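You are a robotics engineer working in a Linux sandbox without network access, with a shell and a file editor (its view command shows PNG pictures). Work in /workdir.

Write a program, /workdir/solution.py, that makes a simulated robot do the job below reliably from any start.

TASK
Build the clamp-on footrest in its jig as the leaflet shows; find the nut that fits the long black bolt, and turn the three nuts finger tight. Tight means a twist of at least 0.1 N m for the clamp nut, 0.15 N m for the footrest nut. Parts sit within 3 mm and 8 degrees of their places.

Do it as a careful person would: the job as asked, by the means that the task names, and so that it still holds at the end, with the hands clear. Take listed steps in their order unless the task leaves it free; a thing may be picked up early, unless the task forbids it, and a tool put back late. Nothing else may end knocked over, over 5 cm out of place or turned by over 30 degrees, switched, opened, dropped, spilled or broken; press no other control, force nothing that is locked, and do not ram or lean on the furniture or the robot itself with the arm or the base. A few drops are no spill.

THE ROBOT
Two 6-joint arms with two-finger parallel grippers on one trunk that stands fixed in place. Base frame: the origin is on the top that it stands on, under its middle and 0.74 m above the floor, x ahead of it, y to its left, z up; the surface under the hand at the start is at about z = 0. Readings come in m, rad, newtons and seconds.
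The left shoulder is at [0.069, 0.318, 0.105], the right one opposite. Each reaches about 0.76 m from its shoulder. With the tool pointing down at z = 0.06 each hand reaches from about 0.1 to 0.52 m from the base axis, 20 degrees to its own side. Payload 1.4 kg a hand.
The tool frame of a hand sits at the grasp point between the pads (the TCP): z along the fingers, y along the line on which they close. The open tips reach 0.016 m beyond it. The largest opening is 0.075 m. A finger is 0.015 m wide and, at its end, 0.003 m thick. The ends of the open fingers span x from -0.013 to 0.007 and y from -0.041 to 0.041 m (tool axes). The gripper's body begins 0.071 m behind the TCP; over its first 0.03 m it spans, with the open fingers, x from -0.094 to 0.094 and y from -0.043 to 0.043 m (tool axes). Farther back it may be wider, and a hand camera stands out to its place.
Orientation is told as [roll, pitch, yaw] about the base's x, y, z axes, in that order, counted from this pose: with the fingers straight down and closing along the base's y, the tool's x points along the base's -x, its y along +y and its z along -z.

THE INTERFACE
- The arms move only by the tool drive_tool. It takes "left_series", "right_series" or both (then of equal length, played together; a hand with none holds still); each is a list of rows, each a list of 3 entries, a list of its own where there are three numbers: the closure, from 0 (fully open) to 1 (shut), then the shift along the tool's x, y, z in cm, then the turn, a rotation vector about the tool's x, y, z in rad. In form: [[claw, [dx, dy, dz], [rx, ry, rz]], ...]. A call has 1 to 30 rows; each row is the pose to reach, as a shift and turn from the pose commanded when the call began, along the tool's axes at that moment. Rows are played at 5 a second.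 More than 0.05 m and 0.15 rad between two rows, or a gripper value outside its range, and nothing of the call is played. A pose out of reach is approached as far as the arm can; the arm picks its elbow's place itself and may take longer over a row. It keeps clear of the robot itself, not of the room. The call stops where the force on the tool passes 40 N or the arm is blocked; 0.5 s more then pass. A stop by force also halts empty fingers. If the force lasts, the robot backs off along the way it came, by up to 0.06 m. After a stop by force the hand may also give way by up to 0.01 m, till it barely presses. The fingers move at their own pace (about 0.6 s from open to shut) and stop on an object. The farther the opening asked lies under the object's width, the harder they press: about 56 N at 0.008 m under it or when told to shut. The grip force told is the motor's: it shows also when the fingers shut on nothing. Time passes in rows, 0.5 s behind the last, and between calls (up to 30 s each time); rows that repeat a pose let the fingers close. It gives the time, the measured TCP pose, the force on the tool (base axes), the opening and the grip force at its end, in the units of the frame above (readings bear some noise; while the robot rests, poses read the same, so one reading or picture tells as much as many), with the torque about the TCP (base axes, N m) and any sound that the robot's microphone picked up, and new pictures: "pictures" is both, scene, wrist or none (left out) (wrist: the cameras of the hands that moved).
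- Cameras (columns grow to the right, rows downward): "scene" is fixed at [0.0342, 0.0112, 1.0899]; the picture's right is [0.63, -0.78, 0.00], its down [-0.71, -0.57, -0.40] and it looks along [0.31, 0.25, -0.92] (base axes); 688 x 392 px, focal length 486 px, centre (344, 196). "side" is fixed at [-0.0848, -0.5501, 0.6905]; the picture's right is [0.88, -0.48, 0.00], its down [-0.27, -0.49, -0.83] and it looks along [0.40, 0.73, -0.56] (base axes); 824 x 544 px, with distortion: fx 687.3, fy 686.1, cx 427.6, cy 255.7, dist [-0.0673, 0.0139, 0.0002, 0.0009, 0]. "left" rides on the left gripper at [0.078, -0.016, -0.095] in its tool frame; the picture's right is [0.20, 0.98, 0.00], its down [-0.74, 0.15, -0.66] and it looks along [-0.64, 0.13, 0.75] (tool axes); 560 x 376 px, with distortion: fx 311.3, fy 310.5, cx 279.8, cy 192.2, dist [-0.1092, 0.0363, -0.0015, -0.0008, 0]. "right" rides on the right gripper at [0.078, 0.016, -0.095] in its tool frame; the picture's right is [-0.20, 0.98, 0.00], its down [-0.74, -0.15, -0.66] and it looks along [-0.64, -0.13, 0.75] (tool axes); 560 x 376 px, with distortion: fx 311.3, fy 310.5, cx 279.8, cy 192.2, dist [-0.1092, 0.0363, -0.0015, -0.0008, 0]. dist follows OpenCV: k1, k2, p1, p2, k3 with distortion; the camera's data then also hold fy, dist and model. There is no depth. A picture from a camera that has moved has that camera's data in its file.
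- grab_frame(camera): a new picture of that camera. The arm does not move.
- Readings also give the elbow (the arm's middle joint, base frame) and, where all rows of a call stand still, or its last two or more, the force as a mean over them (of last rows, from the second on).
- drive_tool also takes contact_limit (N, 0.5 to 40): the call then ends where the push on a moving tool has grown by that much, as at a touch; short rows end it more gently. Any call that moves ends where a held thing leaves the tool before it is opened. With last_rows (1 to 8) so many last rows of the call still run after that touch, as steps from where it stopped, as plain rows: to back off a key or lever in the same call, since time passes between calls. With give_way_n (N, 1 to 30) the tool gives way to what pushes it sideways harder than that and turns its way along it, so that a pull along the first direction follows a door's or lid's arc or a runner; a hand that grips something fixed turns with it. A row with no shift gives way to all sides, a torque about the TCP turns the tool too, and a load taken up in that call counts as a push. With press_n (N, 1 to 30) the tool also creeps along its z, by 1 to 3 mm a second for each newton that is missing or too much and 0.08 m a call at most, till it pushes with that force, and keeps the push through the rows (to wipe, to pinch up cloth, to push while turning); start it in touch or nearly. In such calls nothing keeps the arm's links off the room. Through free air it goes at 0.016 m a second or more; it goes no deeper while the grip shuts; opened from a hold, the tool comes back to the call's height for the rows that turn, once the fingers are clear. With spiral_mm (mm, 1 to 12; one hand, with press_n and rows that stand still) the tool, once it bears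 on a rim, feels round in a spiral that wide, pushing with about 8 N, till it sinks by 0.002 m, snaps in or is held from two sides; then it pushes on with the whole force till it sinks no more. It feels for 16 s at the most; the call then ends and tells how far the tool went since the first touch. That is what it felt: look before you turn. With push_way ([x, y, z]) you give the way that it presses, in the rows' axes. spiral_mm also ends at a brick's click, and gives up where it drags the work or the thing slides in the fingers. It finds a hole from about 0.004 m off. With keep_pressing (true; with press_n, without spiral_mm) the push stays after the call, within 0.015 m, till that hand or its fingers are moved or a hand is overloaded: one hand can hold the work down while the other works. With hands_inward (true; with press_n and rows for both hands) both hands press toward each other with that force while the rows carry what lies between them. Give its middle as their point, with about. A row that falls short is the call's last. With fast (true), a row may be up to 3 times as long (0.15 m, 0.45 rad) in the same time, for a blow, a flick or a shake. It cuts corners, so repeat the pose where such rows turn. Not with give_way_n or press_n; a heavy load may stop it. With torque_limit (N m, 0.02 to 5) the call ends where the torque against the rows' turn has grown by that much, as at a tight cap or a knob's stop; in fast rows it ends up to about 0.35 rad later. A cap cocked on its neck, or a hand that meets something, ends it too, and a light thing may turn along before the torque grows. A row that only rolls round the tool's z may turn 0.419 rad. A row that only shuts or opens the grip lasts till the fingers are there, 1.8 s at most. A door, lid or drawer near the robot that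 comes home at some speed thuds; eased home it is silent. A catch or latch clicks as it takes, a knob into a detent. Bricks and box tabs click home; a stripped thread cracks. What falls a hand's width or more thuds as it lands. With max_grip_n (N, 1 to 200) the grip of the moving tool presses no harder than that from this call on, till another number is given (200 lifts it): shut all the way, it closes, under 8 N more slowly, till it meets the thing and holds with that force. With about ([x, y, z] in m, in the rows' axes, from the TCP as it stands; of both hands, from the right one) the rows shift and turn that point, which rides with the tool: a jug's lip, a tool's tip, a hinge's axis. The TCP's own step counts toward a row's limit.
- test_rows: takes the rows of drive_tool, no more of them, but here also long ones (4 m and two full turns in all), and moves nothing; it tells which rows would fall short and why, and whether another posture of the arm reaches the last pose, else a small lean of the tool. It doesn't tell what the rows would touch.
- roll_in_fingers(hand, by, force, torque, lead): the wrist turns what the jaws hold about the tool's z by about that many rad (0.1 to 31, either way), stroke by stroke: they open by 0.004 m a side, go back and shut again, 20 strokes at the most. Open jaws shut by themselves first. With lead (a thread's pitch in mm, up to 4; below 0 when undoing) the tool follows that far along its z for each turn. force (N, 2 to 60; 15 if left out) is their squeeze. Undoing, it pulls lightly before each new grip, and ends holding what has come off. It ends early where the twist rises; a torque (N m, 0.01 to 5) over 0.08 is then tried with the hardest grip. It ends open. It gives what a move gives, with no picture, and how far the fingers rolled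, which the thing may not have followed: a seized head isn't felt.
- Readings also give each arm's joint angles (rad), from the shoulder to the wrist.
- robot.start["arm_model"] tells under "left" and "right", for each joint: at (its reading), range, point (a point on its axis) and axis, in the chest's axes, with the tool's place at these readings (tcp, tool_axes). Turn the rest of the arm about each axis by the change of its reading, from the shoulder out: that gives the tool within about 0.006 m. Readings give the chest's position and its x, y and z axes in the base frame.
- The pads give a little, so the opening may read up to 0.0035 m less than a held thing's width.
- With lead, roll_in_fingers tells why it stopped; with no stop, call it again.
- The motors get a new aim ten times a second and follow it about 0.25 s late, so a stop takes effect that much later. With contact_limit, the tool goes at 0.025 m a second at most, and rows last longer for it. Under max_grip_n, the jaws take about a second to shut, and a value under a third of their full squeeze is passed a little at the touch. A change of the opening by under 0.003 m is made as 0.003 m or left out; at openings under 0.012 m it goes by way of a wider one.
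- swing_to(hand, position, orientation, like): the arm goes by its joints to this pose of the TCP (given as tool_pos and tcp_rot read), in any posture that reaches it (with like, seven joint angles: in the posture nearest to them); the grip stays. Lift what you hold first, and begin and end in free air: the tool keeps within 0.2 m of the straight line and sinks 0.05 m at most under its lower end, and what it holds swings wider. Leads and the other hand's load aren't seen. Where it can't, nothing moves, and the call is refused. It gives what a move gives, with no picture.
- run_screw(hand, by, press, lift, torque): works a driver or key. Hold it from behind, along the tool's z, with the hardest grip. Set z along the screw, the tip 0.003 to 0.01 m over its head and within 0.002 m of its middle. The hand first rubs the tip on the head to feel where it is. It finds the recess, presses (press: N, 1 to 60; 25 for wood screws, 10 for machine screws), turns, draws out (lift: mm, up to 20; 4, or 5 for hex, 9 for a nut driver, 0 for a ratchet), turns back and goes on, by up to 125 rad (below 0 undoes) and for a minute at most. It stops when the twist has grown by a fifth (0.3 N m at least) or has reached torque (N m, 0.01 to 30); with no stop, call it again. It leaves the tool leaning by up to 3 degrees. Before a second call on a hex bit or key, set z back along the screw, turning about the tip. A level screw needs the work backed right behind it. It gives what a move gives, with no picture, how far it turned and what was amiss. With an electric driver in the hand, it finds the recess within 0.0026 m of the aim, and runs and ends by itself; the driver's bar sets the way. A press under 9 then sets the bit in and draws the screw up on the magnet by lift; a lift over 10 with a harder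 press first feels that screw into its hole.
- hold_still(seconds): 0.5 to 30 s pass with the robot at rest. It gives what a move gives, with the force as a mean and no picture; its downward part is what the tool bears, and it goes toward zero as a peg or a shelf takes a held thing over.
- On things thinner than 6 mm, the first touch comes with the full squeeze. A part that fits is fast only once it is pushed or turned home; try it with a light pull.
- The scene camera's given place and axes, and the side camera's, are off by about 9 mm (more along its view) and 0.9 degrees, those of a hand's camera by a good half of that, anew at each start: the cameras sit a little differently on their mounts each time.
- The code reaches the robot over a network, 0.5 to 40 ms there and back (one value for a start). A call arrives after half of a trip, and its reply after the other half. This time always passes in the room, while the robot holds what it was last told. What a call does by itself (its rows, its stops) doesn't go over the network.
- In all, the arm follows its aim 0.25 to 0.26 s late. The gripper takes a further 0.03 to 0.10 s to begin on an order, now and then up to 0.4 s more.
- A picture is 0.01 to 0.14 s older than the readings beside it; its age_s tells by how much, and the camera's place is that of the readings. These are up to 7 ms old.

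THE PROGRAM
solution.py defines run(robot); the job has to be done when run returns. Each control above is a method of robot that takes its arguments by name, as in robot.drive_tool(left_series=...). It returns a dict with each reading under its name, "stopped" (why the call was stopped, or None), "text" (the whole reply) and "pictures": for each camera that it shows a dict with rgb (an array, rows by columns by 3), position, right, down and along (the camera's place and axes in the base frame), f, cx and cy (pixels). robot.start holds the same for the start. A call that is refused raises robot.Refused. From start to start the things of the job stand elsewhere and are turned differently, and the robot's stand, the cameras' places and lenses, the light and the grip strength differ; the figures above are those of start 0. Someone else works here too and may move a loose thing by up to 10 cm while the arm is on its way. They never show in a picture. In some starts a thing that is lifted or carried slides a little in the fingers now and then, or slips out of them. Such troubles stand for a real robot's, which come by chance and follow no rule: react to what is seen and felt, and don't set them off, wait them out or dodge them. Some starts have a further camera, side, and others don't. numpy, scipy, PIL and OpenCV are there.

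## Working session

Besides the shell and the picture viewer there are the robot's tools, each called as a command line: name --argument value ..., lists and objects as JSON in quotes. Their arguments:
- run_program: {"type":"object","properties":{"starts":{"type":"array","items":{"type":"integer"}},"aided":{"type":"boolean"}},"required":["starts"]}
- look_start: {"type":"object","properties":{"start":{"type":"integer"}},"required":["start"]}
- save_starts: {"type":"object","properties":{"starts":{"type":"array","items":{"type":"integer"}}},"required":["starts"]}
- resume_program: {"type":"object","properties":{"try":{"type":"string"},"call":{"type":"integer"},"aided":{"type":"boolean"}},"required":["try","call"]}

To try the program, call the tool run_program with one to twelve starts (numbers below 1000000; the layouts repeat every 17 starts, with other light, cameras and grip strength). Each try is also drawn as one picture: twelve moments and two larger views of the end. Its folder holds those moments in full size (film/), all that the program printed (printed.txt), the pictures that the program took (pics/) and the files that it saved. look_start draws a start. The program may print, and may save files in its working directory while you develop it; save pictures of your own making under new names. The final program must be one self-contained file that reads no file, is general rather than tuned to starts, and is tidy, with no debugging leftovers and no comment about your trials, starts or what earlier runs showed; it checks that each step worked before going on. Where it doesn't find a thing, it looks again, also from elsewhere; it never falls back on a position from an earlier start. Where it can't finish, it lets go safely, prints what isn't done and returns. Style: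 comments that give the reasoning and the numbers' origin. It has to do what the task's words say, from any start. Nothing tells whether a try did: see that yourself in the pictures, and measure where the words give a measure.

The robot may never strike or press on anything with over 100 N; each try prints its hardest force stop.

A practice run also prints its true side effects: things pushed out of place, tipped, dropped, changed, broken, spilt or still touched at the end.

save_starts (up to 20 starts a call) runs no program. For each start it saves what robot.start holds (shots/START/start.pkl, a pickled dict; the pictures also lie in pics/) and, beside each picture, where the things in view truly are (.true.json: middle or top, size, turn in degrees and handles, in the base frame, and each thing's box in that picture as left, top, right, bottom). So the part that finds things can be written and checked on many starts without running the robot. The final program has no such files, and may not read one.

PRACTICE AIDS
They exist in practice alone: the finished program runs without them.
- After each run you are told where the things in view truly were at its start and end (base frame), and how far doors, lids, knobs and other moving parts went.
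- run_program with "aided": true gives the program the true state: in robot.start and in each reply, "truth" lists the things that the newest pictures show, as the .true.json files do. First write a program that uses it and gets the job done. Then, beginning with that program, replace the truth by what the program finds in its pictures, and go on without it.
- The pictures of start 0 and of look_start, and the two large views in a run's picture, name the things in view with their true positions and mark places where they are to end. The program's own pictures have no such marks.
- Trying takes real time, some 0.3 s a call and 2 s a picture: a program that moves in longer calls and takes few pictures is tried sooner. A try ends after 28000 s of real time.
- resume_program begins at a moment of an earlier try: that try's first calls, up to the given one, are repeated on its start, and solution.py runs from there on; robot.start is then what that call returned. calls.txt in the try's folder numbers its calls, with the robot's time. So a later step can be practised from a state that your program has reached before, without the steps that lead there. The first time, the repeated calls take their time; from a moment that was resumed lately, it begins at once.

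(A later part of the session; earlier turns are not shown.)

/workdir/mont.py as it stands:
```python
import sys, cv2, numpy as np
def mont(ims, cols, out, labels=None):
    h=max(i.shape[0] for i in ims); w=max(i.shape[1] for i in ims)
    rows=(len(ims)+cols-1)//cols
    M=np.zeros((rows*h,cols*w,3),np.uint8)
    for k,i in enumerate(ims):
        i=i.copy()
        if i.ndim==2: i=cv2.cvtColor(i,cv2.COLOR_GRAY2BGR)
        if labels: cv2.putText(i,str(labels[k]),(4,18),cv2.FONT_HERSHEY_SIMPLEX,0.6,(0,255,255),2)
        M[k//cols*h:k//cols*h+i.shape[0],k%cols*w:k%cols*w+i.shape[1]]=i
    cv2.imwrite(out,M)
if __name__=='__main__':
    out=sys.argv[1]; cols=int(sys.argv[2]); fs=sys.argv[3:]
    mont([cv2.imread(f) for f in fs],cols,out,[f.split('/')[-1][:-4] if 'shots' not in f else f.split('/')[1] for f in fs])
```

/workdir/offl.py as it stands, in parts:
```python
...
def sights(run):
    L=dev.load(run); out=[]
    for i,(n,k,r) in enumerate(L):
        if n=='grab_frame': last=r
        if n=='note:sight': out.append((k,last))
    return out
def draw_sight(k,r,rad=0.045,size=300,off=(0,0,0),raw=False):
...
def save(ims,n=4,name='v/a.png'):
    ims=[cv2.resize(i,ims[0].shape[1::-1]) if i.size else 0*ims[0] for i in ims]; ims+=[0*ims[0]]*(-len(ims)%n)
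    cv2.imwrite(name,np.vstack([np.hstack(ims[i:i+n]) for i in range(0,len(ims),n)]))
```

run_program --starts '[17,18,19,20,21,22,23,24]'

```text
start 17: the program ran to its end; ended at 577 s after 243 calls; force stops 0; side effects: none; picture: runs/015_start17/film.png
truly, at the start (base frame, m): clamp u-bolt middle [0.233, 0.535, 0.033], turned -90.0 degrees; long black footrest bolt middle [0.169, 0.578, 0.053], turned -84.0 degrees; crash bar tube middle [0.478, 0.577, 0.014], turned 81.0 degrees; clamp saddle middle [0.349, 0.494, 0.007], turned 24.0 degrees; footrest bracket middle [0.251, 0.362, 0.011], turned -84.0 degrees; footrest rubber middle [0.063, 0.438, 0.036], turned 130.0 degrees; footrest washer middle [0.396, 0.224, 0.007], turned -94.0 degrees; clamp nut middle [0.146, 0.361, 0.006], turned -118.0 degrees; clamp nut middle [0.431, 0.28, 0.006], turned 36.0 degrees; footrest nut middle [0.139, 0.217, 0.007], turned -51.0 degrees; leaflet middle [0.607, -0.205, 0.133], turned -90.0 degrees; warning bulb middle [0.223, -0.158, 0.016], turned -90.0 degrees; warning bulb middle [0.223, -0.116, 0.016], turned -90.0 degrees; large bezel middle [0.343, -0.035, 0.007], turned -90.0 degrees; friction plate middle [0.408, -0.585, 0.012], turned -90.0 degrees; speedometer middle [0.25, -0.04, 0.013], turned -90.0 degrees
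truly, at the end (base frame, m): clamp u-bolt middle [0.348, 0.41, 0.042], turned -90.0 degrees; long black footrest bolt middle [0.348, 0.338, 0.099], turned 148.0 degrees; crash bar tube middle [0.348, 0.41, 0.034], turned 90.0 degrees; clamp saddle middle [0.348, 0.41, 0.049], turned 90.0 degrees; footrest bracket middle [0.251, 0.362, 0.011], turned -84.0 degrees; footrest rubber middle [0.063, 0.438, 0.036], turned 130.0 degrees; footrest washer middle [0.396, 0.224, 0.007], turned -94.0 degrees; clamp nut middle [0.146, 0.361, 0.006], turned -118.0 degrees; clamp nut middle [0.431, 0.28, 0.006], turned 36.0 degrees; footrest nut middle [0.139, 0.217, 0.007], turned -51.0 degrees; undersize nut middle [0.313, 0.195, 0.007], turned -70.0 degrees; oversize nut middle [0.313, 0.255, 0.008], turned -50.0 degrees; fuel gauge middle [0.25, 0.039, 0.013], turned -90.0 degrees; small bezel middle [0.338, 0.047, 0.007], turned -90.0 degrees; friction plate middle [0.275, -0.585, 0.012], turned -90.0 degrees; friction plate middle [0.408, -0.585, 0.012], turned -90.0 degrees
TROUBLE the jig cannot be seen from enough sides
TROUBLE the jig cannot be seen from enough sides
TROUBLE the jig cannot be seen from enough sides
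TROUBLE the jig cannot be seen from enough sides
TROUBLE the jig cannot be seen from enough sides
FAILED step 4 the jig cannot be seen from enough sides

start 18: the program ran to its end; ended at 343 s after 147 calls; force stops 0; side effects: none; picture: runs/015_start18/film.png
truly, at the start (base frame, m): clamp u-bolt middle [0.233, 0.585, 0.033], turned -90.0 degrees; long black footrest bolt middle [0.11, 0.542, 0.053], turned -129.0 degrees; crash bar tube middle [0.45, 0.552, 0.014], turned -168.0 degrees; clamp saddle middle [0.327, 0.663, 0.007], turned -71.0 degrees; footrest bracket middle [0.233, 0.436, 0.013], turned -88.0 degrees; footrest rubber middle [0.407, 0.654, 0.036], turned 130.0 degrees; footrest washer middle [0.456, 0.351, 0.002], turned -81.0 degrees; clamp nut middle [0.355, 0.2, 0.006], turned 100.0 degrees; clamp nut middle [0.186, 0.241, 0.006], turned 103.0 degrees; footrest nut middle [0.151, 0.398, 0.007], turned -30.0 degrees; leaflet middle [0.607, -0.155, 0.133], turned -90.0 degrees; friction plate middle [0.408, -0.535, 0.012], turned -90.0 degrees; large bezel middle [0.343, 0.015, 0.007], turned -90.0 degrees; speedometer middle [0.25, 0.01, 0.013], turned -90.0 degrees; oversize nut middle [0.313, 0.305, 0.008], turned -50.0 degrees; small bezel middle [0.338, 0.097, 0.007], turned -90.0 degrees
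truly, at the end (base frame, m): clamp u-bolt middle [0.233, 0.585, 0.033], turned -90.0 degrees; long black footrest bolt middle [0.348, 0.388, 0.099], turned -148.0 degrees; crash bar tube middle [0.45, 0.552, 0.014], turned -168.0 degrees; clamp saddle middle [0.327, 0.663, 0.007], turned -71.0 degrees; footrest bracket middle [0.233, 0.436, 0.013], turned -88.0 degrees; footrest rubber middle [0.407, 0.654, 0.036], turned 130.0 degrees; footrest washer middle [0.456, 0.351, 0.002], turned -81.0 degrees; clamp nut middle [0.355, 0.2, 0.006], turned 100.0 degrees; clamp nut middle [0.186, 0.241, 0.006], turned 103.0 degrees; footrest nut middle [0.151, 0.398, 0.007], turned -30.0 degrees; warning bulb middle [0.223, -0.108, 0.016], turned -90.0 degrees; speedometer middle [0.25, 0.01, 0.013], turned -90.0 degrees; warning bulb middle [0.223, -0.15, 0.016], turned -90.0 degrees; friction plate middle [0.275, -0.535, 0.012], turned -90.0 degrees; fuel gauge middle [0.25, 0.089, 0.013], turned -90.0 degrees; friction plate middle [0.408, -0.535, 0.012], turned -90.0 degrees
truly, parts that move: light switch rocker turns from -7 (shut) to 7 (open) degrees: 7 at the start, 7 to 7 on the way, 7 at the end
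TROUBLE the U-bolt is not where it was
seek U-bolt 0.14 3 [(array([-0.043, -0.015,  0.034]), np.float64(0.49))]
a view is left out: the left arm stopped: out of reach
a view is left out: the left arm stopped: out of reach
TROUBLE the U-bolt is not where it was
a view is left out: the left arm stopped: out of reach
a view is left out: the left arm stopped: out of reach
a view is left out: no free way
a view is left out: no free way
seek U-bolt 0.14 1 [(array([-0.049,  0.006,  0.033]), np.float64(0.65))]
a view is left out: the left arm stopped: out of reach
a view is left out: no free way
TROUBLE the U-bolt is not where it was
a view is left out: the left arm stopped: out of reach
seek U-bolt 0.14 4 [(array([-0.082,  0.023,  0.032]), np.float64(0.37))]
a view is left out: no free way
a view is left out: no free way
a view is left out: no free way
TROUBLE the U-bolt is not where it was
a view is left out: no free way
a view is left out: no free way

    ~~~~~~~~~~~~^^^^^^^^^^^^^^^^^^^^
  File "solution.py", line 1948, in attempt
    return action(*arguments)
  File "solution.py", line 1714, in install
    thing = self.seek(kind)
  File "solution.py", line 1469, in seek
    views += survey(self.bench, self.hand, centre, radius, views)
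             ~~~~~~^^^^^^^^^^^^^^^^^^^^^^^^^^^^^^^^^^^^^^^^^^^^^^
  File "solution.py", line 1116, in survey
    options = np.array([quality(camera) for camera in hand.tool_at(q) @ hand.mount()])
                        ~~~~~~~^^^^^^^^
  File "solution.py", line 1109, in quality
    hidden = ~seen[0].shows(seen[0].pixels(local)) | (local[:, 2] < 0)
              ~~~~^^^
IndexError: list index out of range

start 19: the program ran to its end; ended at 637 s after 300 calls; force stops 0; side effects: fr arm is still touched; picture: runs/015_start19/film.png
truly, at the start (base frame, m): clamp u-bolt middle [0.233, 0.285, 0.033], turned -90.0 degrees; long black footrest bolt middle [0.251, 0.389, 0.053], turned -72.0 degrees; crash bar tube middle [0.416, 0.323, 0.014], turned -4.0 degrees; clamp saddle middle [0.466, 0.082, 0.007], turned -88.0 degrees; footrest bracket middle [0.231, 0.045, 0.009], turned -79.0 degrees; footrest rubber middle [0.177, 0.221, 0.036], turned -83.0 degrees; footrest washer middle [0.435, -0.028, 0.002], turned -62.0 degrees; clamp nut middle [0.274, 0.21, 0.006], turned 7.0 degrees; clamp nut middle [0.165, -0.003, 0.006], turned 143.0 degrees; footrest nut middle [0.434, -0.106, 0.007], turned 32.0 degrees; large bezel middle [0.343, -0.285, 0.007], turned -90.0 degrees; small bezel middle [0.338, -0.203, 0.007], turned -90.0 degrees; speedometer middle [0.25, -0.29, 0.013], turned -90.0 degrees; fuel gauge middle [0.25, -0.211, 0.013], turned -90.0 degrees; warning bulb middle [0.223, -0.366, 0.016], turned -90.0 degrees; warning bulb middle [0.223, -0.408, 0.016], turned -90.0 degrees
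truly, at the end (base frame, m): clamp u-bolt middle [0.348, 0.16, 0.042], turned -90.0 degrees; long black footrest bolt middle [0.348, 0.088, 0.099], turned 150.0 degrees; crash bar tube middle [0.349, 0.159, 0.034], turned -90.0 degrees; clamp saddle middle [0.348, 0.159, 0.049], turned -90.0 degrees; footrest bracket middle [0.347, 0.13, 0.215], turned -90.0 degrees; footrest rubber middle [0.177, 0.221, 0.036], turned -83.0 degrees; footrest washer middle [0.435, -0.028, 0.002], turned -62.0 degrees; clamp nut middle [0.274, 0.21, 0.006], turned 7.0 degrees; clamp nut middle [0.165, -0.003, 0.006], turned 143.0 degrees; footrest nut middle [0.434, -0.106, 0.007], turned 32.0 degrees; warning bulb middle [0.223, -0.408, 0.016], turned -90.0 degrees; warning bulb middle [0.223, -0.45, 0.016], turned -90.0 degrees; warning bulb middle [0.223, -0.366, 0.016], turned -90.0 degrees; speedometer middle [0.25, -0.29, 0.013], turned -90.0 degrees; oversize nut middle [0.313, 0.005, 0.008], turned -50.0 degrees; large bezel middle [0.343, -0.285, 0.007], turned -90.0 degrees
TROUBLE the bracket does not go in
FAILED step 4 there is no place to put the bracket down

start 20: the program ran to its end; ended at 533 s after 248 calls; force stops 0; side effects: none; picture: runs/015_start20/film.png
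truly, at the start (base frame, m): clamp u-bolt middle [0.233, 0.385, 0.033], turned -90.0 degrees; long black footrest bolt middle [0.197, 0.475, 0.053], turned -104.0 degrees; crash bar tube middle [0.401, 0.464, 0.014], turned 122.0 degrees; clamp saddle middle [0.139, 0.384, 0.007], turned 140.0 degrees; footrest bracket middle [0.252, 0.139, 0.009], turned -87.0 degrees; footrest rubber middle [0.267, 0.474, 0.036], turned -94.0 degrees; footrest washer middle [0.39, 0.053, 0.002], turned -100.0 degrees; clamp nut middle [0.155, 0.309, 0.006], turned 24.0 degrees; clamp nut middle [0.038, 0.131, 0.006], turned -94.0 degrees; footrest nut middle [0.213, 0.042, 0.007], turned -10.0 degrees; large bezel middle [0.343, -0.185, 0.007], turned -90.0 degrees; warning bulb middle [0.223, -0.308, 0.016], turned -90.0 degrees; warning bulb middle [0.223, -0.266, 0.016], turned -90.0 degrees; warning bulb middle [0.223, -0.35, 0.016], turned -90.0 degrees; leaflet middle [0.607, -0.355, 0.133], turned -90.0 degrees; speedometer middle [0.25, -0.19, 0.013], turned -90.0 degrees
truly, at the end (base frame, m): clamp u-bolt middle [0.348, 0.26, 0.042], turned -90.0 degrees; long black footrest bolt middle [0.348, 0.188, 0.099], turned 154.0 degrees; crash bar tube middle [0.347, 0.26, 0.034], turned 90.0 degrees; clamp saddle middle [0.139, 0.384, 0.007], turned 140.0 degrees; footrest bracket middle [0.252, 0.139, 0.009], turned -87.0 degrees; footrest rubber middle [0.267, 0.474, 0.036], turned -94.0 degrees; footrest washer middle [0.39, 0.053, 0.002], turned -100.0 degrees; clamp nut middle [0.155, 0.309, 0.006], turned 24.0 degrees; clamp nut middle [0.038, 0.131, 0.006], turned -94.0 degrees; footrest nut middle [0.213, 0.042, 0.007], turned -10.0 degrees; warning bulb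 middle [0.223, -0.35, 0.016], turned -90.0 degrees; warning bulb middle [0.223, -0.308, 0.016], turned -90.0 degrees; warning bulb middle [0.223, -0.266, 0.016], turned -90.0 degrees; speedometer middle [0.25, -0.19, 0.013], turned -90.0 degrees; large bezel middle [0.343, -0.185, 0.007], turned -90.0 degrees; oversize nut middle [0.313, 0.105, 0.008], turned -50.0 degrees
TROUBLE the tube has moved
TROUBLE the tube is not where it was
seek tube 0.14 4 [(array([0.467, 0.481, 0.015]), np.float64(1.15))]
bring left saddle 0.52 pitch 0.6 [140.8,43.8,0.0]
TROUBLE the left arm stopped: out of reach
bring left saddle 0.52 pitch 0.6 [140.8,43.8,0.0]
TROUBLE the left arm stopped: out of reach
bring left saddle 0.52 pitch 0.6 [140.8,43.8,0.0]
TROUBLE the left arm stopped: out of reach
bring left saddle 0.52 pitch 0.6 [140.8,43.8,0.0]
TROUBLE the left arm stopped: out of reach
bring left saddle 0.51 pitch 0.6 [140.8,43.8,0.0]
TROUBLE the left arm stopped: out of reach
FAILED step 3 the left arm stopped: out of reach

start 21: the program ran to its end; ended at 577 s after 288 calls; force stops 0; side effects: fr arm is still touched; picture: runs/015_start21/film.png
truly, at the start (base frame, m): clamp u-bolt middle [0.233, 0.285, 0.033], turned -90.0 degrees; long black footrest bolt middle [0.363, 0.369, 0.053], turned -113.0 degrees; crash bar tube middle [0.13, 0.135, 0.014], turned 4.0 degrees; clamp saddle middle [0.433, 0.28, 0.007], turned 56.0 degrees; footrest bracket middle [0.231, 0.159, 0.012], turned -84.0 degrees; footrest rubber middle [0.471, 0.101, 0.036], turned 73.0 degrees; footrest washer middle [0.466, 0.011, 0.002], turned -81.0 degrees; clamp nut middle [0.329, -0.124, 0.006], turned -173.0 degrees; clamp nut middle [0.149, -0.02, 0.006], turned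 33.0 degrees; footrest nut middle [0.257, -0.051, 0.007], turned -105.0 degrees; large bezel middle [0.343, -0.285, 0.007], turned -90.0 degrees; small bezel middle [0.338, -0.203, 0.007], turned -90.0 degrees; speedometer middle [0.25, -0.29, 0.013], turned -90.0 degrees; fuel gauge middle [0.25, -0.211, 0.013], turned -90.0 degrees; warning bulb middle [0.223, -0.366, 0.016], turned -90.0 degrees; warning bulb middle [0.223, -0.408, 0.016], turned -90.0 degrees
truly, at the end (base frame, m): clamp u-bolt middle [0.348, 0.16, 0.042], turned -90.0 degrees; long black footrest bolt middle [0.348, 0.088, 0.099], turned -89.0 degrees; crash bar tube middle [0.348, 0.16, 0.034], turned 90.0 degrees; clamp saddle middle [0.349, 0.159, 0.049], turned -90.0 degrees; footrest bracket middle [0.349, 0.125, 0.233], turned -89.0 degrees; footrest rubber middle [0.471, 0.101, 0.036], turned 73.0 degrees; footrest washer middle [0.466, 0.011, 0.002], turned -81.0 degrees; clamp nut middle [0.329, -0.124, 0.006], turned -173.0 degrees; clamp nut middle [0.149, -0.02, 0.006], turned 33.0 degrees; footrest nut middle [0.257, -0.051, 0.007], turned -105.0 degrees; warning bulb middle [0.223, -0.408, 0.016], turned -90.0 degrees; warning bulb middle [0.223, -0.45, 0.016], turned -90.0 degrees; warning bulb middle [0.223, -0.366, 0.016], turned -90.0 degrees; speedometer middle [0.25, -0.29, 0.013], turned -90.0 degrees; large bezel middle [0.343, -0.285, 0.007], turned -90.0 degrees; oversize nut middle [0.313, 0.005, 0.008], turned -50.0 degrees
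TROUBLE the bracket does not go in
FAILED step 4 there is no place to put the bracket down

start 22: the program ran to its end; ended at 1618 s after 800 calls; force stops 0; side effects: none; picture: runs/015_start22/film.png
truly, at the start (base frame, m): clamp u-bolt middle [0.233, 0.385, 0.033], turned -90.0 degrees; long black footrest bolt middle [0.233, 0.474, 0.053], turned -55.0 degrees; crash bar tube middle [0.362, 0.328, 0.014], turned -80.0 degrees; clamp saddle middle [0.473, 0.432, 0.007], turned 122.0 degrees; footrest bracket middle [0.215, 0.139, 0.009], turned -78.0 degrees; footrest rubber middle [0.414, 0.473, 0.036], turned 4.0 degrees; footrest washer middle [0.392, 0.087, 0.01], turned -129.0 degrees; clamp nut middle [0.144, 0.385, 0.006], turned -47.0 degrees; clamp nut middle [0.055, 0.103, 0.006], turned 19.0 degrees; footrest nut middle [0.113, 0.23, 0.007], turned 171.0 degrees; large bezel middle [0.343, -0.185, 0.007], turned -90.0 degrees; warning bulb middle [0.223, -0.308, 0.016], turned -90.0 degrees; warning bulb middle [0.223, -0.266, 0.016], turned -90.0 degrees; warning bulb middle [0.223, -0.35, 0.016], turned -90.0 degrees; leaflet middle [0.607, -0.355, 0.133], turned -90.0 degrees; speedometer middle [0.25, -0.19, 0.013], turned -90.0 degrees
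truly, at the end (base frame, m): clamp u-bolt middle [0.348, 0.26, 0.043], turned -91.0 degrees; long black footrest bolt middle [0.348, 0.188, 0.099], turned -150.0 degrees; crash bar tube middle [0.349, 0.26, 0.034], turned -90.0 degrees; clamp saddle middle [0.349, 0.26, 0.049], turned 89.0 degrees; footrest bracket middle [0.348, 0.233, 0.059], turned -91.0 degrees; footrest rubber middle [0.348, 0.188, 0.098], turned -79.0 degrees; footrest washer middle [0.347, 0.188, 0.135], turned -173.0 degrees; clamp nut middle [0.348, 0.241, 0.067], turned -109.0 degrees; clamp nut middle [0.348, 0.279, 0.067], turned -69.0 degrees; footrest nut middle [0.113, 0.23, 0.007], turned 171.0 degrees; oversize nut middle [0.313, 0.105, 0.008], turned -50.0 degrees; warning bulb middle [0.223, -0.35, 0.016], turned -90.0 degrees; undersize nut middle [0.313, 0.045, 0.007], turned -70.0 degrees; warning bulb middle [0.223, -0.308, 0.016], turned -90.0 degrees; warning bulb middle [0.223, -0.266, 0.016], turned -90.0 degrees; leaflet middle [0.608, 0.154, 0.133], turned -95.0 degrees
TROUBLE the footrest nut is not where it was

    ~~~~~~~~~~~~^^^^^^^^^^^^^^^^^^^^
  File "solution.py", line 1948, in attempt
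    return action(*arguments)
  File "solution.py", line 1714, in install
    thing = self.seek(kind)
  File "solution.py", line 1469, in seek
    views += survey(self.bench, self.hand, centre, radius, views)
             ~~~~~~^^^^^^^^^^^^^^^^^^^^^^^^^^^^^^^^^^^^^^^^^^^^^^
  File "solution.py", line 1116, in survey
    options = np.array([quality(camera) for camera in hand.tool_at(q) @ hand.mount()])
                        ~~~~~~~^^^^^^^^
  File "solution.py", line 1109, in quality
    hidden = ~seen[0].shows(seen[0].pixels(local)) | (local[:, 2] < 0)
              ~~~~^^^
IndexError: list index out of range

start 23: the program ran to its end; ended at 581 s after 255 calls; force stops 0; side effects: none; picture: runs/015_start23/film.png
truly, at the start (base frame, m): clamp u-bolt middle [0.233, 0.285, 0.033], turned -90.0 degrees; long black footrest bolt middle [0.24, 0.382, 0.053], turned -120.0 degrees; crash bar tube middle [0.418, 0.356, 0.014], turned -76.0 degrees; clamp saddle middle [0.141, 0.199, 0.007], turned -100.0 degrees; footrest bracket middle [0.251, 0.161, 0.011], turned -86.0 degrees; footrest rubber middle [0.459, 0.082, 0.036], turned 153.0 degrees; footrest washer middle [0.375, 0.016, 0.002], turned -87.0 degrees; clamp nut middle [0.164, 0.34, 0.006], turned 40.0 degrees; clamp nut middle [0.247, 0.008, 0.006], turned 46.0 degrees; footrest nut middle [0.454, -0.05, 0.007], turned -17.0 degrees; large bezel middle [0.343, -0.285, 0.007], turned -90.0 degrees; small bezel middle [0.338, -0.203, 0.007], turned -90.0 degrees; speedometer middle [0.25, -0.29, 0.013], turned -90.0 degrees; fuel gauge middle [0.25, -0.211, 0.013], turned -90.0 degrees; warning bulb middle [0.223, -0.366, 0.016], turned -90.0 degrees; warning bulb middle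 [0.223, -0.408, 0.016], turned -90.0 degrees
truly, at the end (base frame, m): clamp u-bolt middle [0.348, 0.16, 0.042], turned -90.0 degrees; long black footrest bolt middle [0.348, 0.088, 0.099], turned 90.0 degrees; crash bar tube middle [0.347, 0.16, 0.034], turned -90.0 degrees; clamp saddle middle [0.348, 0.16, 0.049], turned 90.0 degrees; footrest bracket middle [0.251, 0.161, 0.011], turned -86.0 degrees; footrest rubber middle [0.459, 0.082, 0.036], turned 153.0 degrees; footrest washer middle [0.375, 0.016, 0.002], turned -87.0 degrees; clamp nut middle [0.164, 0.34, 0.006], turned 40.0 degrees; clamp nut middle [0.247, 0.008, 0.006], turned 46.0 degrees; footrest nut middle [0.454, -0.05, 0.007], turned -17.0 degrees; warning bulb middle [0.223, -0.408, 0.016], turned -90.0 degrees; warning bulb middle [0.223, -0.45, 0.016], turned -90.0 degrees; warning bulb middle [0.223, -0.366, 0.016], turned -90.0 degrees; speedometer middle [0.25, -0.29, 0.013], turned -90.0 degrees; large bezel middle [0.343, -0.285, 0.007], turned -90.0 degrees; oversize nut middle [0.313, 0.005, 0.008], turned -50.0 degrees
TROUBLE the jig cannot be seen from enough sides
TROUBLE the jig cannot be seen from enough sides
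TROUBLE the jig cannot be seen from enough sides
TROUBLE the jig cannot be seen from enough sides
TROUBLE the jig cannot be seen from enough sides
FAILED step 4 the jig cannot be seen from enough sides

start 24: the program ran to its end; ended at 367 s after 176 calls; force stops 0; side effects: none; picture: runs/015_start24/film.png
truly, at the start (base frame, m): clamp u-bolt middle [0.233, 0.585, 0.033], turned -90.0 degrees; long black footrest bolt middle [0.19, 0.564, 0.053], turned -81.0 degrees; crash bar tube middle [0.123, 0.575, 0.014], turned -177.0 degrees; clamp saddle middle [0.15, 0.468, 0.007], turned -82.0 degrees; footrest bracket middle [0.241, 0.318, 0.003], turned -94.0 degrees; footrest rubber middle [0.461, 0.526, 0.036], turned 162.0 degrees; footrest washer middle [0.47, 0.308, 0.002], turned -119.0 degrees; clamp nut middle [0.268, 0.172, 0.006], turned -163.0 degrees; clamp nut middle [0.394, 0.168, 0.006], turned 97.0 degrees; footrest nut middle [0.451, 0.24, 0.007], turned -169.0 degrees; oversize nut middle [0.313, 0.305, 0.008], turned -50.0 degrees; undersize nut middle [0.313, 0.245, 0.007], turned -70.0 degrees; small bezel middle [0.338, 0.097, 0.007], turned -90.0 degrees; leaflet middle [0.607, -0.155, 0.133], turned -90.0 degrees; warning bulb middle [0.223, -0.15, 0.016], turned -90.0 degrees; friction plate middle [0.408, -0.535, 0.012], turned -90.0 degrees
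truly, at the end (base frame, m): clamp u-bolt middle [0.233, 0.585, 0.033], turned -90.0 degrees; long black footrest bolt middle [-0.012, 0.542, 0.008], turned -65.0 degrees; crash bar tube middle [0.123, 0.575, 0.014], turned -177.0 degrees; clamp saddle middle [0.15, 0.468, 0.007], turned -82.0 degrees; footrest bracket middle [0.241, 0.318, 0.003], turned -94.0 degrees; footrest rubber middle [0.461, 0.526, 0.036], turned 162.0 degrees; footrest washer middle [0.47, 0.308, 0.002], turned -119.0 degrees; clamp nut middle [0.268, 0.172, 0.006], turned -163.0 degrees; clamp nut middle [0.394, 0.168, 0.006], turned 97.0 degrees; footrest nut middle [0.451, 0.24, 0.007], turned -169.0 degrees; friction plate middle [0.275, -0.535, 0.012], turned -90.0 degrees; friction plate middle [0.408, -0.535, 0.012], turned -90.0 degrees; warning bulb middle [0.223, -0.108, 0.016], turned -90.0 degrees; oversize nut middle [0.313, 0.305, 0.008], turned -50.0 degrees; warning bulb middle [0.223, -0.066, 0.016], turned -90.0 degrees; friction plate middle [0.141, -0.757, 0.012], turned -90.0 degrees
TROUBLE a straight move is out of reach
TROUBLE the bolt is not where it was
seek bolt 0.14 4 [(array([-0.052,  0.532,  0.052]), np.float64(0.3))]
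TROUBLE the bolt is not where it was
seek bolt 0.14 3 [(array([-0.059,  0.536,  0.052]), np.float64(0.25))]
TROUBLE the bolt is not where it was
seek bolt 0.14 3 [(array([-0.054,  0.53 ,  0.053]), np.float64(0.36))]
TROUBLE the bolt is not where it was
FAILED step 0 the bolt is not where it was
```

```bash
cd /workdir; for s in 24 19 21; do echo "== $s"; cut -c1-200 runs/015_start$s/notes.txt | awk -v s=$s '(s==24 && NR<22) || (s!=24 && f){print} /checkpoint 4/{f=1}' | head -42; done
```

```text
== 24
checkpoint 0 call 59
inspect bolt [0.75] bolt [191.7,568.4,0.2] 0.0
bolt plan 0.00 pitch -0.1 [-2.5,-0.7,60.0]
 over 0.62 [2.0,0.0,0.0]
 at [0.2,0.6,-0.1]
 sight 0.27 0.51 0.41 [9.7,-1.7,3.8] [5.3,-0.9,13.0] arm [-0.0,0.0,0.0]
 sight 0.46 0.54 0.50 [-0.3,0.2,3.9] [-9.7,-41.3,16.8] arm [0.6,0.5,-0.2]
 sight 0.55 0.55 0.51 [0.1,0.0,-0.2] [0.5,3.6,0.9] arm [1.0,-0.3,-1.1]
  miss [4.8,0.3,-8.8]
 sight 0.53 0.57 0.53 [-0.1,0.1,-0.0] [-1.2,-1.6,0.8] arm [-1.1,-1.9,1.4]
  miss [4.2,-0.0,-8.1]
 sight 0.55 0.55 0.54 [-0.8,0.2,-0.2] [-2.3,-6.7,0.8] arm [-1.3,-2.2,1.0]
  miss [4.1,-0.1,-7.0]
 sight 0.54 0.55 0.53 [-0.2,0.2,-0.1] [-2.0,-1.7,0.9] arm [-1.4,-2.2,1.0]
  miss [4.3,0.0,-6.8]
 sight 0.56 0.58 0.55 [-0.1,-0.0,-0.1] [1.0,-0.4,-0.3] arm [-1.4,-2.3,1.3]
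  miss [4.3,-0.1,-6.6]
  caught [-2.8,-0.6,7.0] 0 [-0.7, 1.0, 30.5]
  caught [-2.8,-0.8,7.1] 0.001 [-0.2, 0.8, 30.6]
  caught [-3.0,-0.7,7.6] 0.002 [-0.6, -0.2, 30.7]
  caught [-3.2,-0.8,5.6] 0.003 [1.0, -1.2, 30.0]
== 19
inspect bracket [0.78 0.75 0.61] bracket [231.4,40.6,6.9] 0.1
rest 0.19 [-61.1,-102.2]
bracket plan 0.44 pitch -0.7 [13.6,0.0,12.0]
 over 0.79 [2.5,-2.0,0.0]
 at [-0.1,0.1,1.7]
 sight 0.85 0.85 0.91 [0.4,0.1,-1.0] [-3.8,-2.5,13.5] arm [0.0,-0.0,0.0]
 sight 0.82 0.82 0.82 [0.1,-0.0,-0.1] [-1.4,-0.5,0.4] arm [0.0,0.0,0.0]
 sight 0.84 0.84 0.83 [0.1,0.0,-0.2] [-1.9,-0.3,-0.7] arm [0.0,-0.0,-0.0]
  miss [-0.4,-0.7,-0.2]
  caught [1.4,-4.0,5.8] 0 [3.7, -0.9, 2.6]
  caught [0.7,-4.0,5.2] 0.001 [2.2, -0.1, 4.5]
  caught [2.0,-3.2,5.5] 0.002 [1.3, -0.2, 3.0]
  caught [4.8,-6.3,5.0] 0.003 [1.9, -0.9, 4.2]
  caught [1.3,-3.7,5.1] None [1.0, 0.8, 4.4]
 sight 0.79 0.79 0.80 [-0.0,-0.1,0.2] [1.2,-4.0,-1.4] arm [0.0,0.0,0.0]
 sight 0.84 0.84 0.85 [0.1,0.0,-0.2] [-1.5,1.4,0.1] arm [0.0,0.0,-0.0]
  miss [0.4,-0.8,-0.3]
 sight 0.85 0.85 0.82 [0.0,0.0,-0.0] [-1.1,-0.5,-1.5] arm [0.0,-0.0,-0.0]
  miss [0.8,-0.4,-0.4]
 sight 0.81 0.81 0.81 [0.1,0.0,-0.1] [-0.5,0.1,-0.6] arm [0.0,0.0,0.0]
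  miss [-0.7,-0.1,-0.9]
  caught [0.6,-3.8,5.5] 0 [1.5, -0.4, 3.0]
  caught [3.4,-5.5,5.1] 0.001 [1.1, 0.5, 3.8]
  caught [0.8,-4.9,4.8] 0.002 [2.6, -0.5, 4.7]
  caught [1.0,-5.1,4.7] 0.003 [0.5, -0.7, 3.1]
  caught [1.0,-4.4,4.9] None [2.0, -0.7, 4.6]
 sight 0.79 0.79 0.83 [-0.1,-0.1,0.2] [2.3,-4.4,0.4] arm [-0.0,0.0,0.0]
 sight 0.79 0.79 0.82 [-0.0,-0.0,0.1] [1.6,1.1,0.3] arm [-0.0,0.0,0.0]
  miss [0.1,0.1,-1.0]
 sight 0.85 0.85 0.84 [0.0,0.0,-0.0] [-1.1,-0.8,-1.0] arm [-0.0,0.0,0.0]
  miss [-0.3,0.2,1.7]
  caught [2.0,-2.4,6.1] 0 [4.0, 0.3, 3.3]
  caught [1.4,-3.0,5.4] 0.001 [1.4, -0.4, 4.6]
  caught [1.1,-3.7,4.9] 0.002 [2.4, -0.6, 5.1]
  caught [0.2,-3.1,5.5] 0.003 [1.4, 0.5, 4.9]
  caught [0.1,-4.9,4.8] None [2.4, -0.4, 5.9]
 sight 0.82 0.82 0.81 [0.0,-0.0,-0.0] [-0.3,-4.1,-0.3] arm [0.0,-0.0,-0.0]
TROUBLE the bracket does not go in
== 21
inspect bracket [0.54 0.51 0.49] bracket [234.2,158.4,6.8] 0.04
rest 0.25 [-121.4,4.1]
bracket plan 0.18 pitch -0.5 [5.8,0.0,12.6]
 over 0.31 [-1.0,5.0,0.0]
 at [0.2,0.4,0.6]
 sight 0.25 0.60 0.67 [0.4,-0.5,-1.9] [3.1,92.8,-12.4] arm [0.0,-0.0,-0.0]
 sight 0.65 0.65 0.65 [-0.0,0.0,0.0] [-0.4,-0.3,-1.3] arm [0.5,-1.4,0.1]
 sight 0.63 0.63 0.61 [-0.0,0.0,0.1] [0.0,-2.5,-0.2] arm [0.1,0.2,0.5]
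  miss [-0.6,1.9,-0.1]
 sight 0.64 0.64 0.65 [0.0,-0.0,-0.0] [-0.2,-0.6,0.4] arm [0.1,-1.8,1.1]
  miss [0.8,-3.3,0.5]
 sight 0.61 0.61 0.65 [0.1,0.0,-0.0] [-0.5,-0.3,1.1] arm [-0.0,-1.7,0.9]
  miss [0.1,0.3,0.3]
  caught [2.0,-6.2,7.7] 0 [3.2, -0.2, 3.8]
  caught [5.3,-5.3,7.4] 0.001 [2.0, -0.1, 5.6]
  caught [5.9,-5.3,7.0] 0.002 [1.7, 0.4, 5.2]
  caught [5.7,-5.1,6.2] 0.003 [1.0, 0.3, 5.2]
  caught [3.7,-5.3,7.0] None [1.8, 0.0, 6.4]
 sight 0.59 0.59 0.61 [0.0,0.0,0.0] [0.4,-4.7,1.6] arm [0.9,-0.8,0.8]
 sight 0.68 0.68 0.66 [0.0,-0.0,0.0] [-0.4,0.6,0.4] arm [0.4,-1.2,-0.2]
  miss [-0.6,-0.9,-0.6]
 sight 0.64 0.64 0.63 [-0.1,-0.0,0.0] [-0.1,1.0,-0.1] arm [0.3,-1.7,0.6]
  miss [0.2,-0.2,0.7]
  caught [2.6,-6.1,8.1] 0 [3.0, -0.6, 3.4]
  caught [4.7,-4.2,8.4] 0.001 [3.3, -0.5, 3.6]
  caught [8.3,-6.3,6.9] 0.002 [1.6, -0.3, 5.0]
  caught [7.9,-7.1,7.0] 0.003 [1.6, -0.5, 5.5]
  caught [4.6,-3.8,8.0] None [3.3, -1.2, 3.6]
 sight 0.57 0.64 0.63 [0.1,0.1,0.0] [-0.2,-4.3,-2.4] arm [1.2,-0.8,1.0]
 sight 0.65 0.65 0.66 [-0.2,-0.0,0.1] [1.6,0.2,1.6] arm [0.5,-1.0,-0.1]
  miss [-1.0,0.6,-1.3]
 sight 0.68 0.68 0.62 [-0.2,-0.0,0.1] [0.9,0.2,-0.5] arm [0.3,-1.4,0.5]
  miss [0.0,-0.0,0.3]
  caught [3.8,-2.8,8.6] 0 [2.9, -0.2, 4.6]
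  caught [7.0,-7.1,6.5] 0.001 [2.0, 0.8, 5.8]
  caught [6.6,-5.9,7.4] 0.002 [2.1, 0.6, 5.9]
  caught [3.7,-5.2,6.6] 0.003 [0.8, -0.4, 5.8]
  caught [2.8,-3.0,6.5] None [1.3, 0.9, 4.7]
 sight 0.59 0.63 0.65 [0.0,0.1,0.0] [0.0,-6.1,-0.1] arm [0.6,-1.1,0.1]
TROUBLE the bracket does not go in
```

```bash
cd /workdir; cat > t6.py <<'E'
from offl import *
ims=[]
S=sights('runs/015_start24'); ims+=[draw_sight(*S[i],0.06,320,off=(0,0,0.04)) for i in (0,1,2,6)]
for s in (19,21):
    S=[(k,r) for k,r in sights('runs/015_start%d'%s) if k['part'][0]=='bracket']; ims+=[draw_sight(*S[i],0.075,320) for i in (2,3 if s==19 else 5)]
save(ims)
E
python3 t6.py
```

```text
(no output)
```

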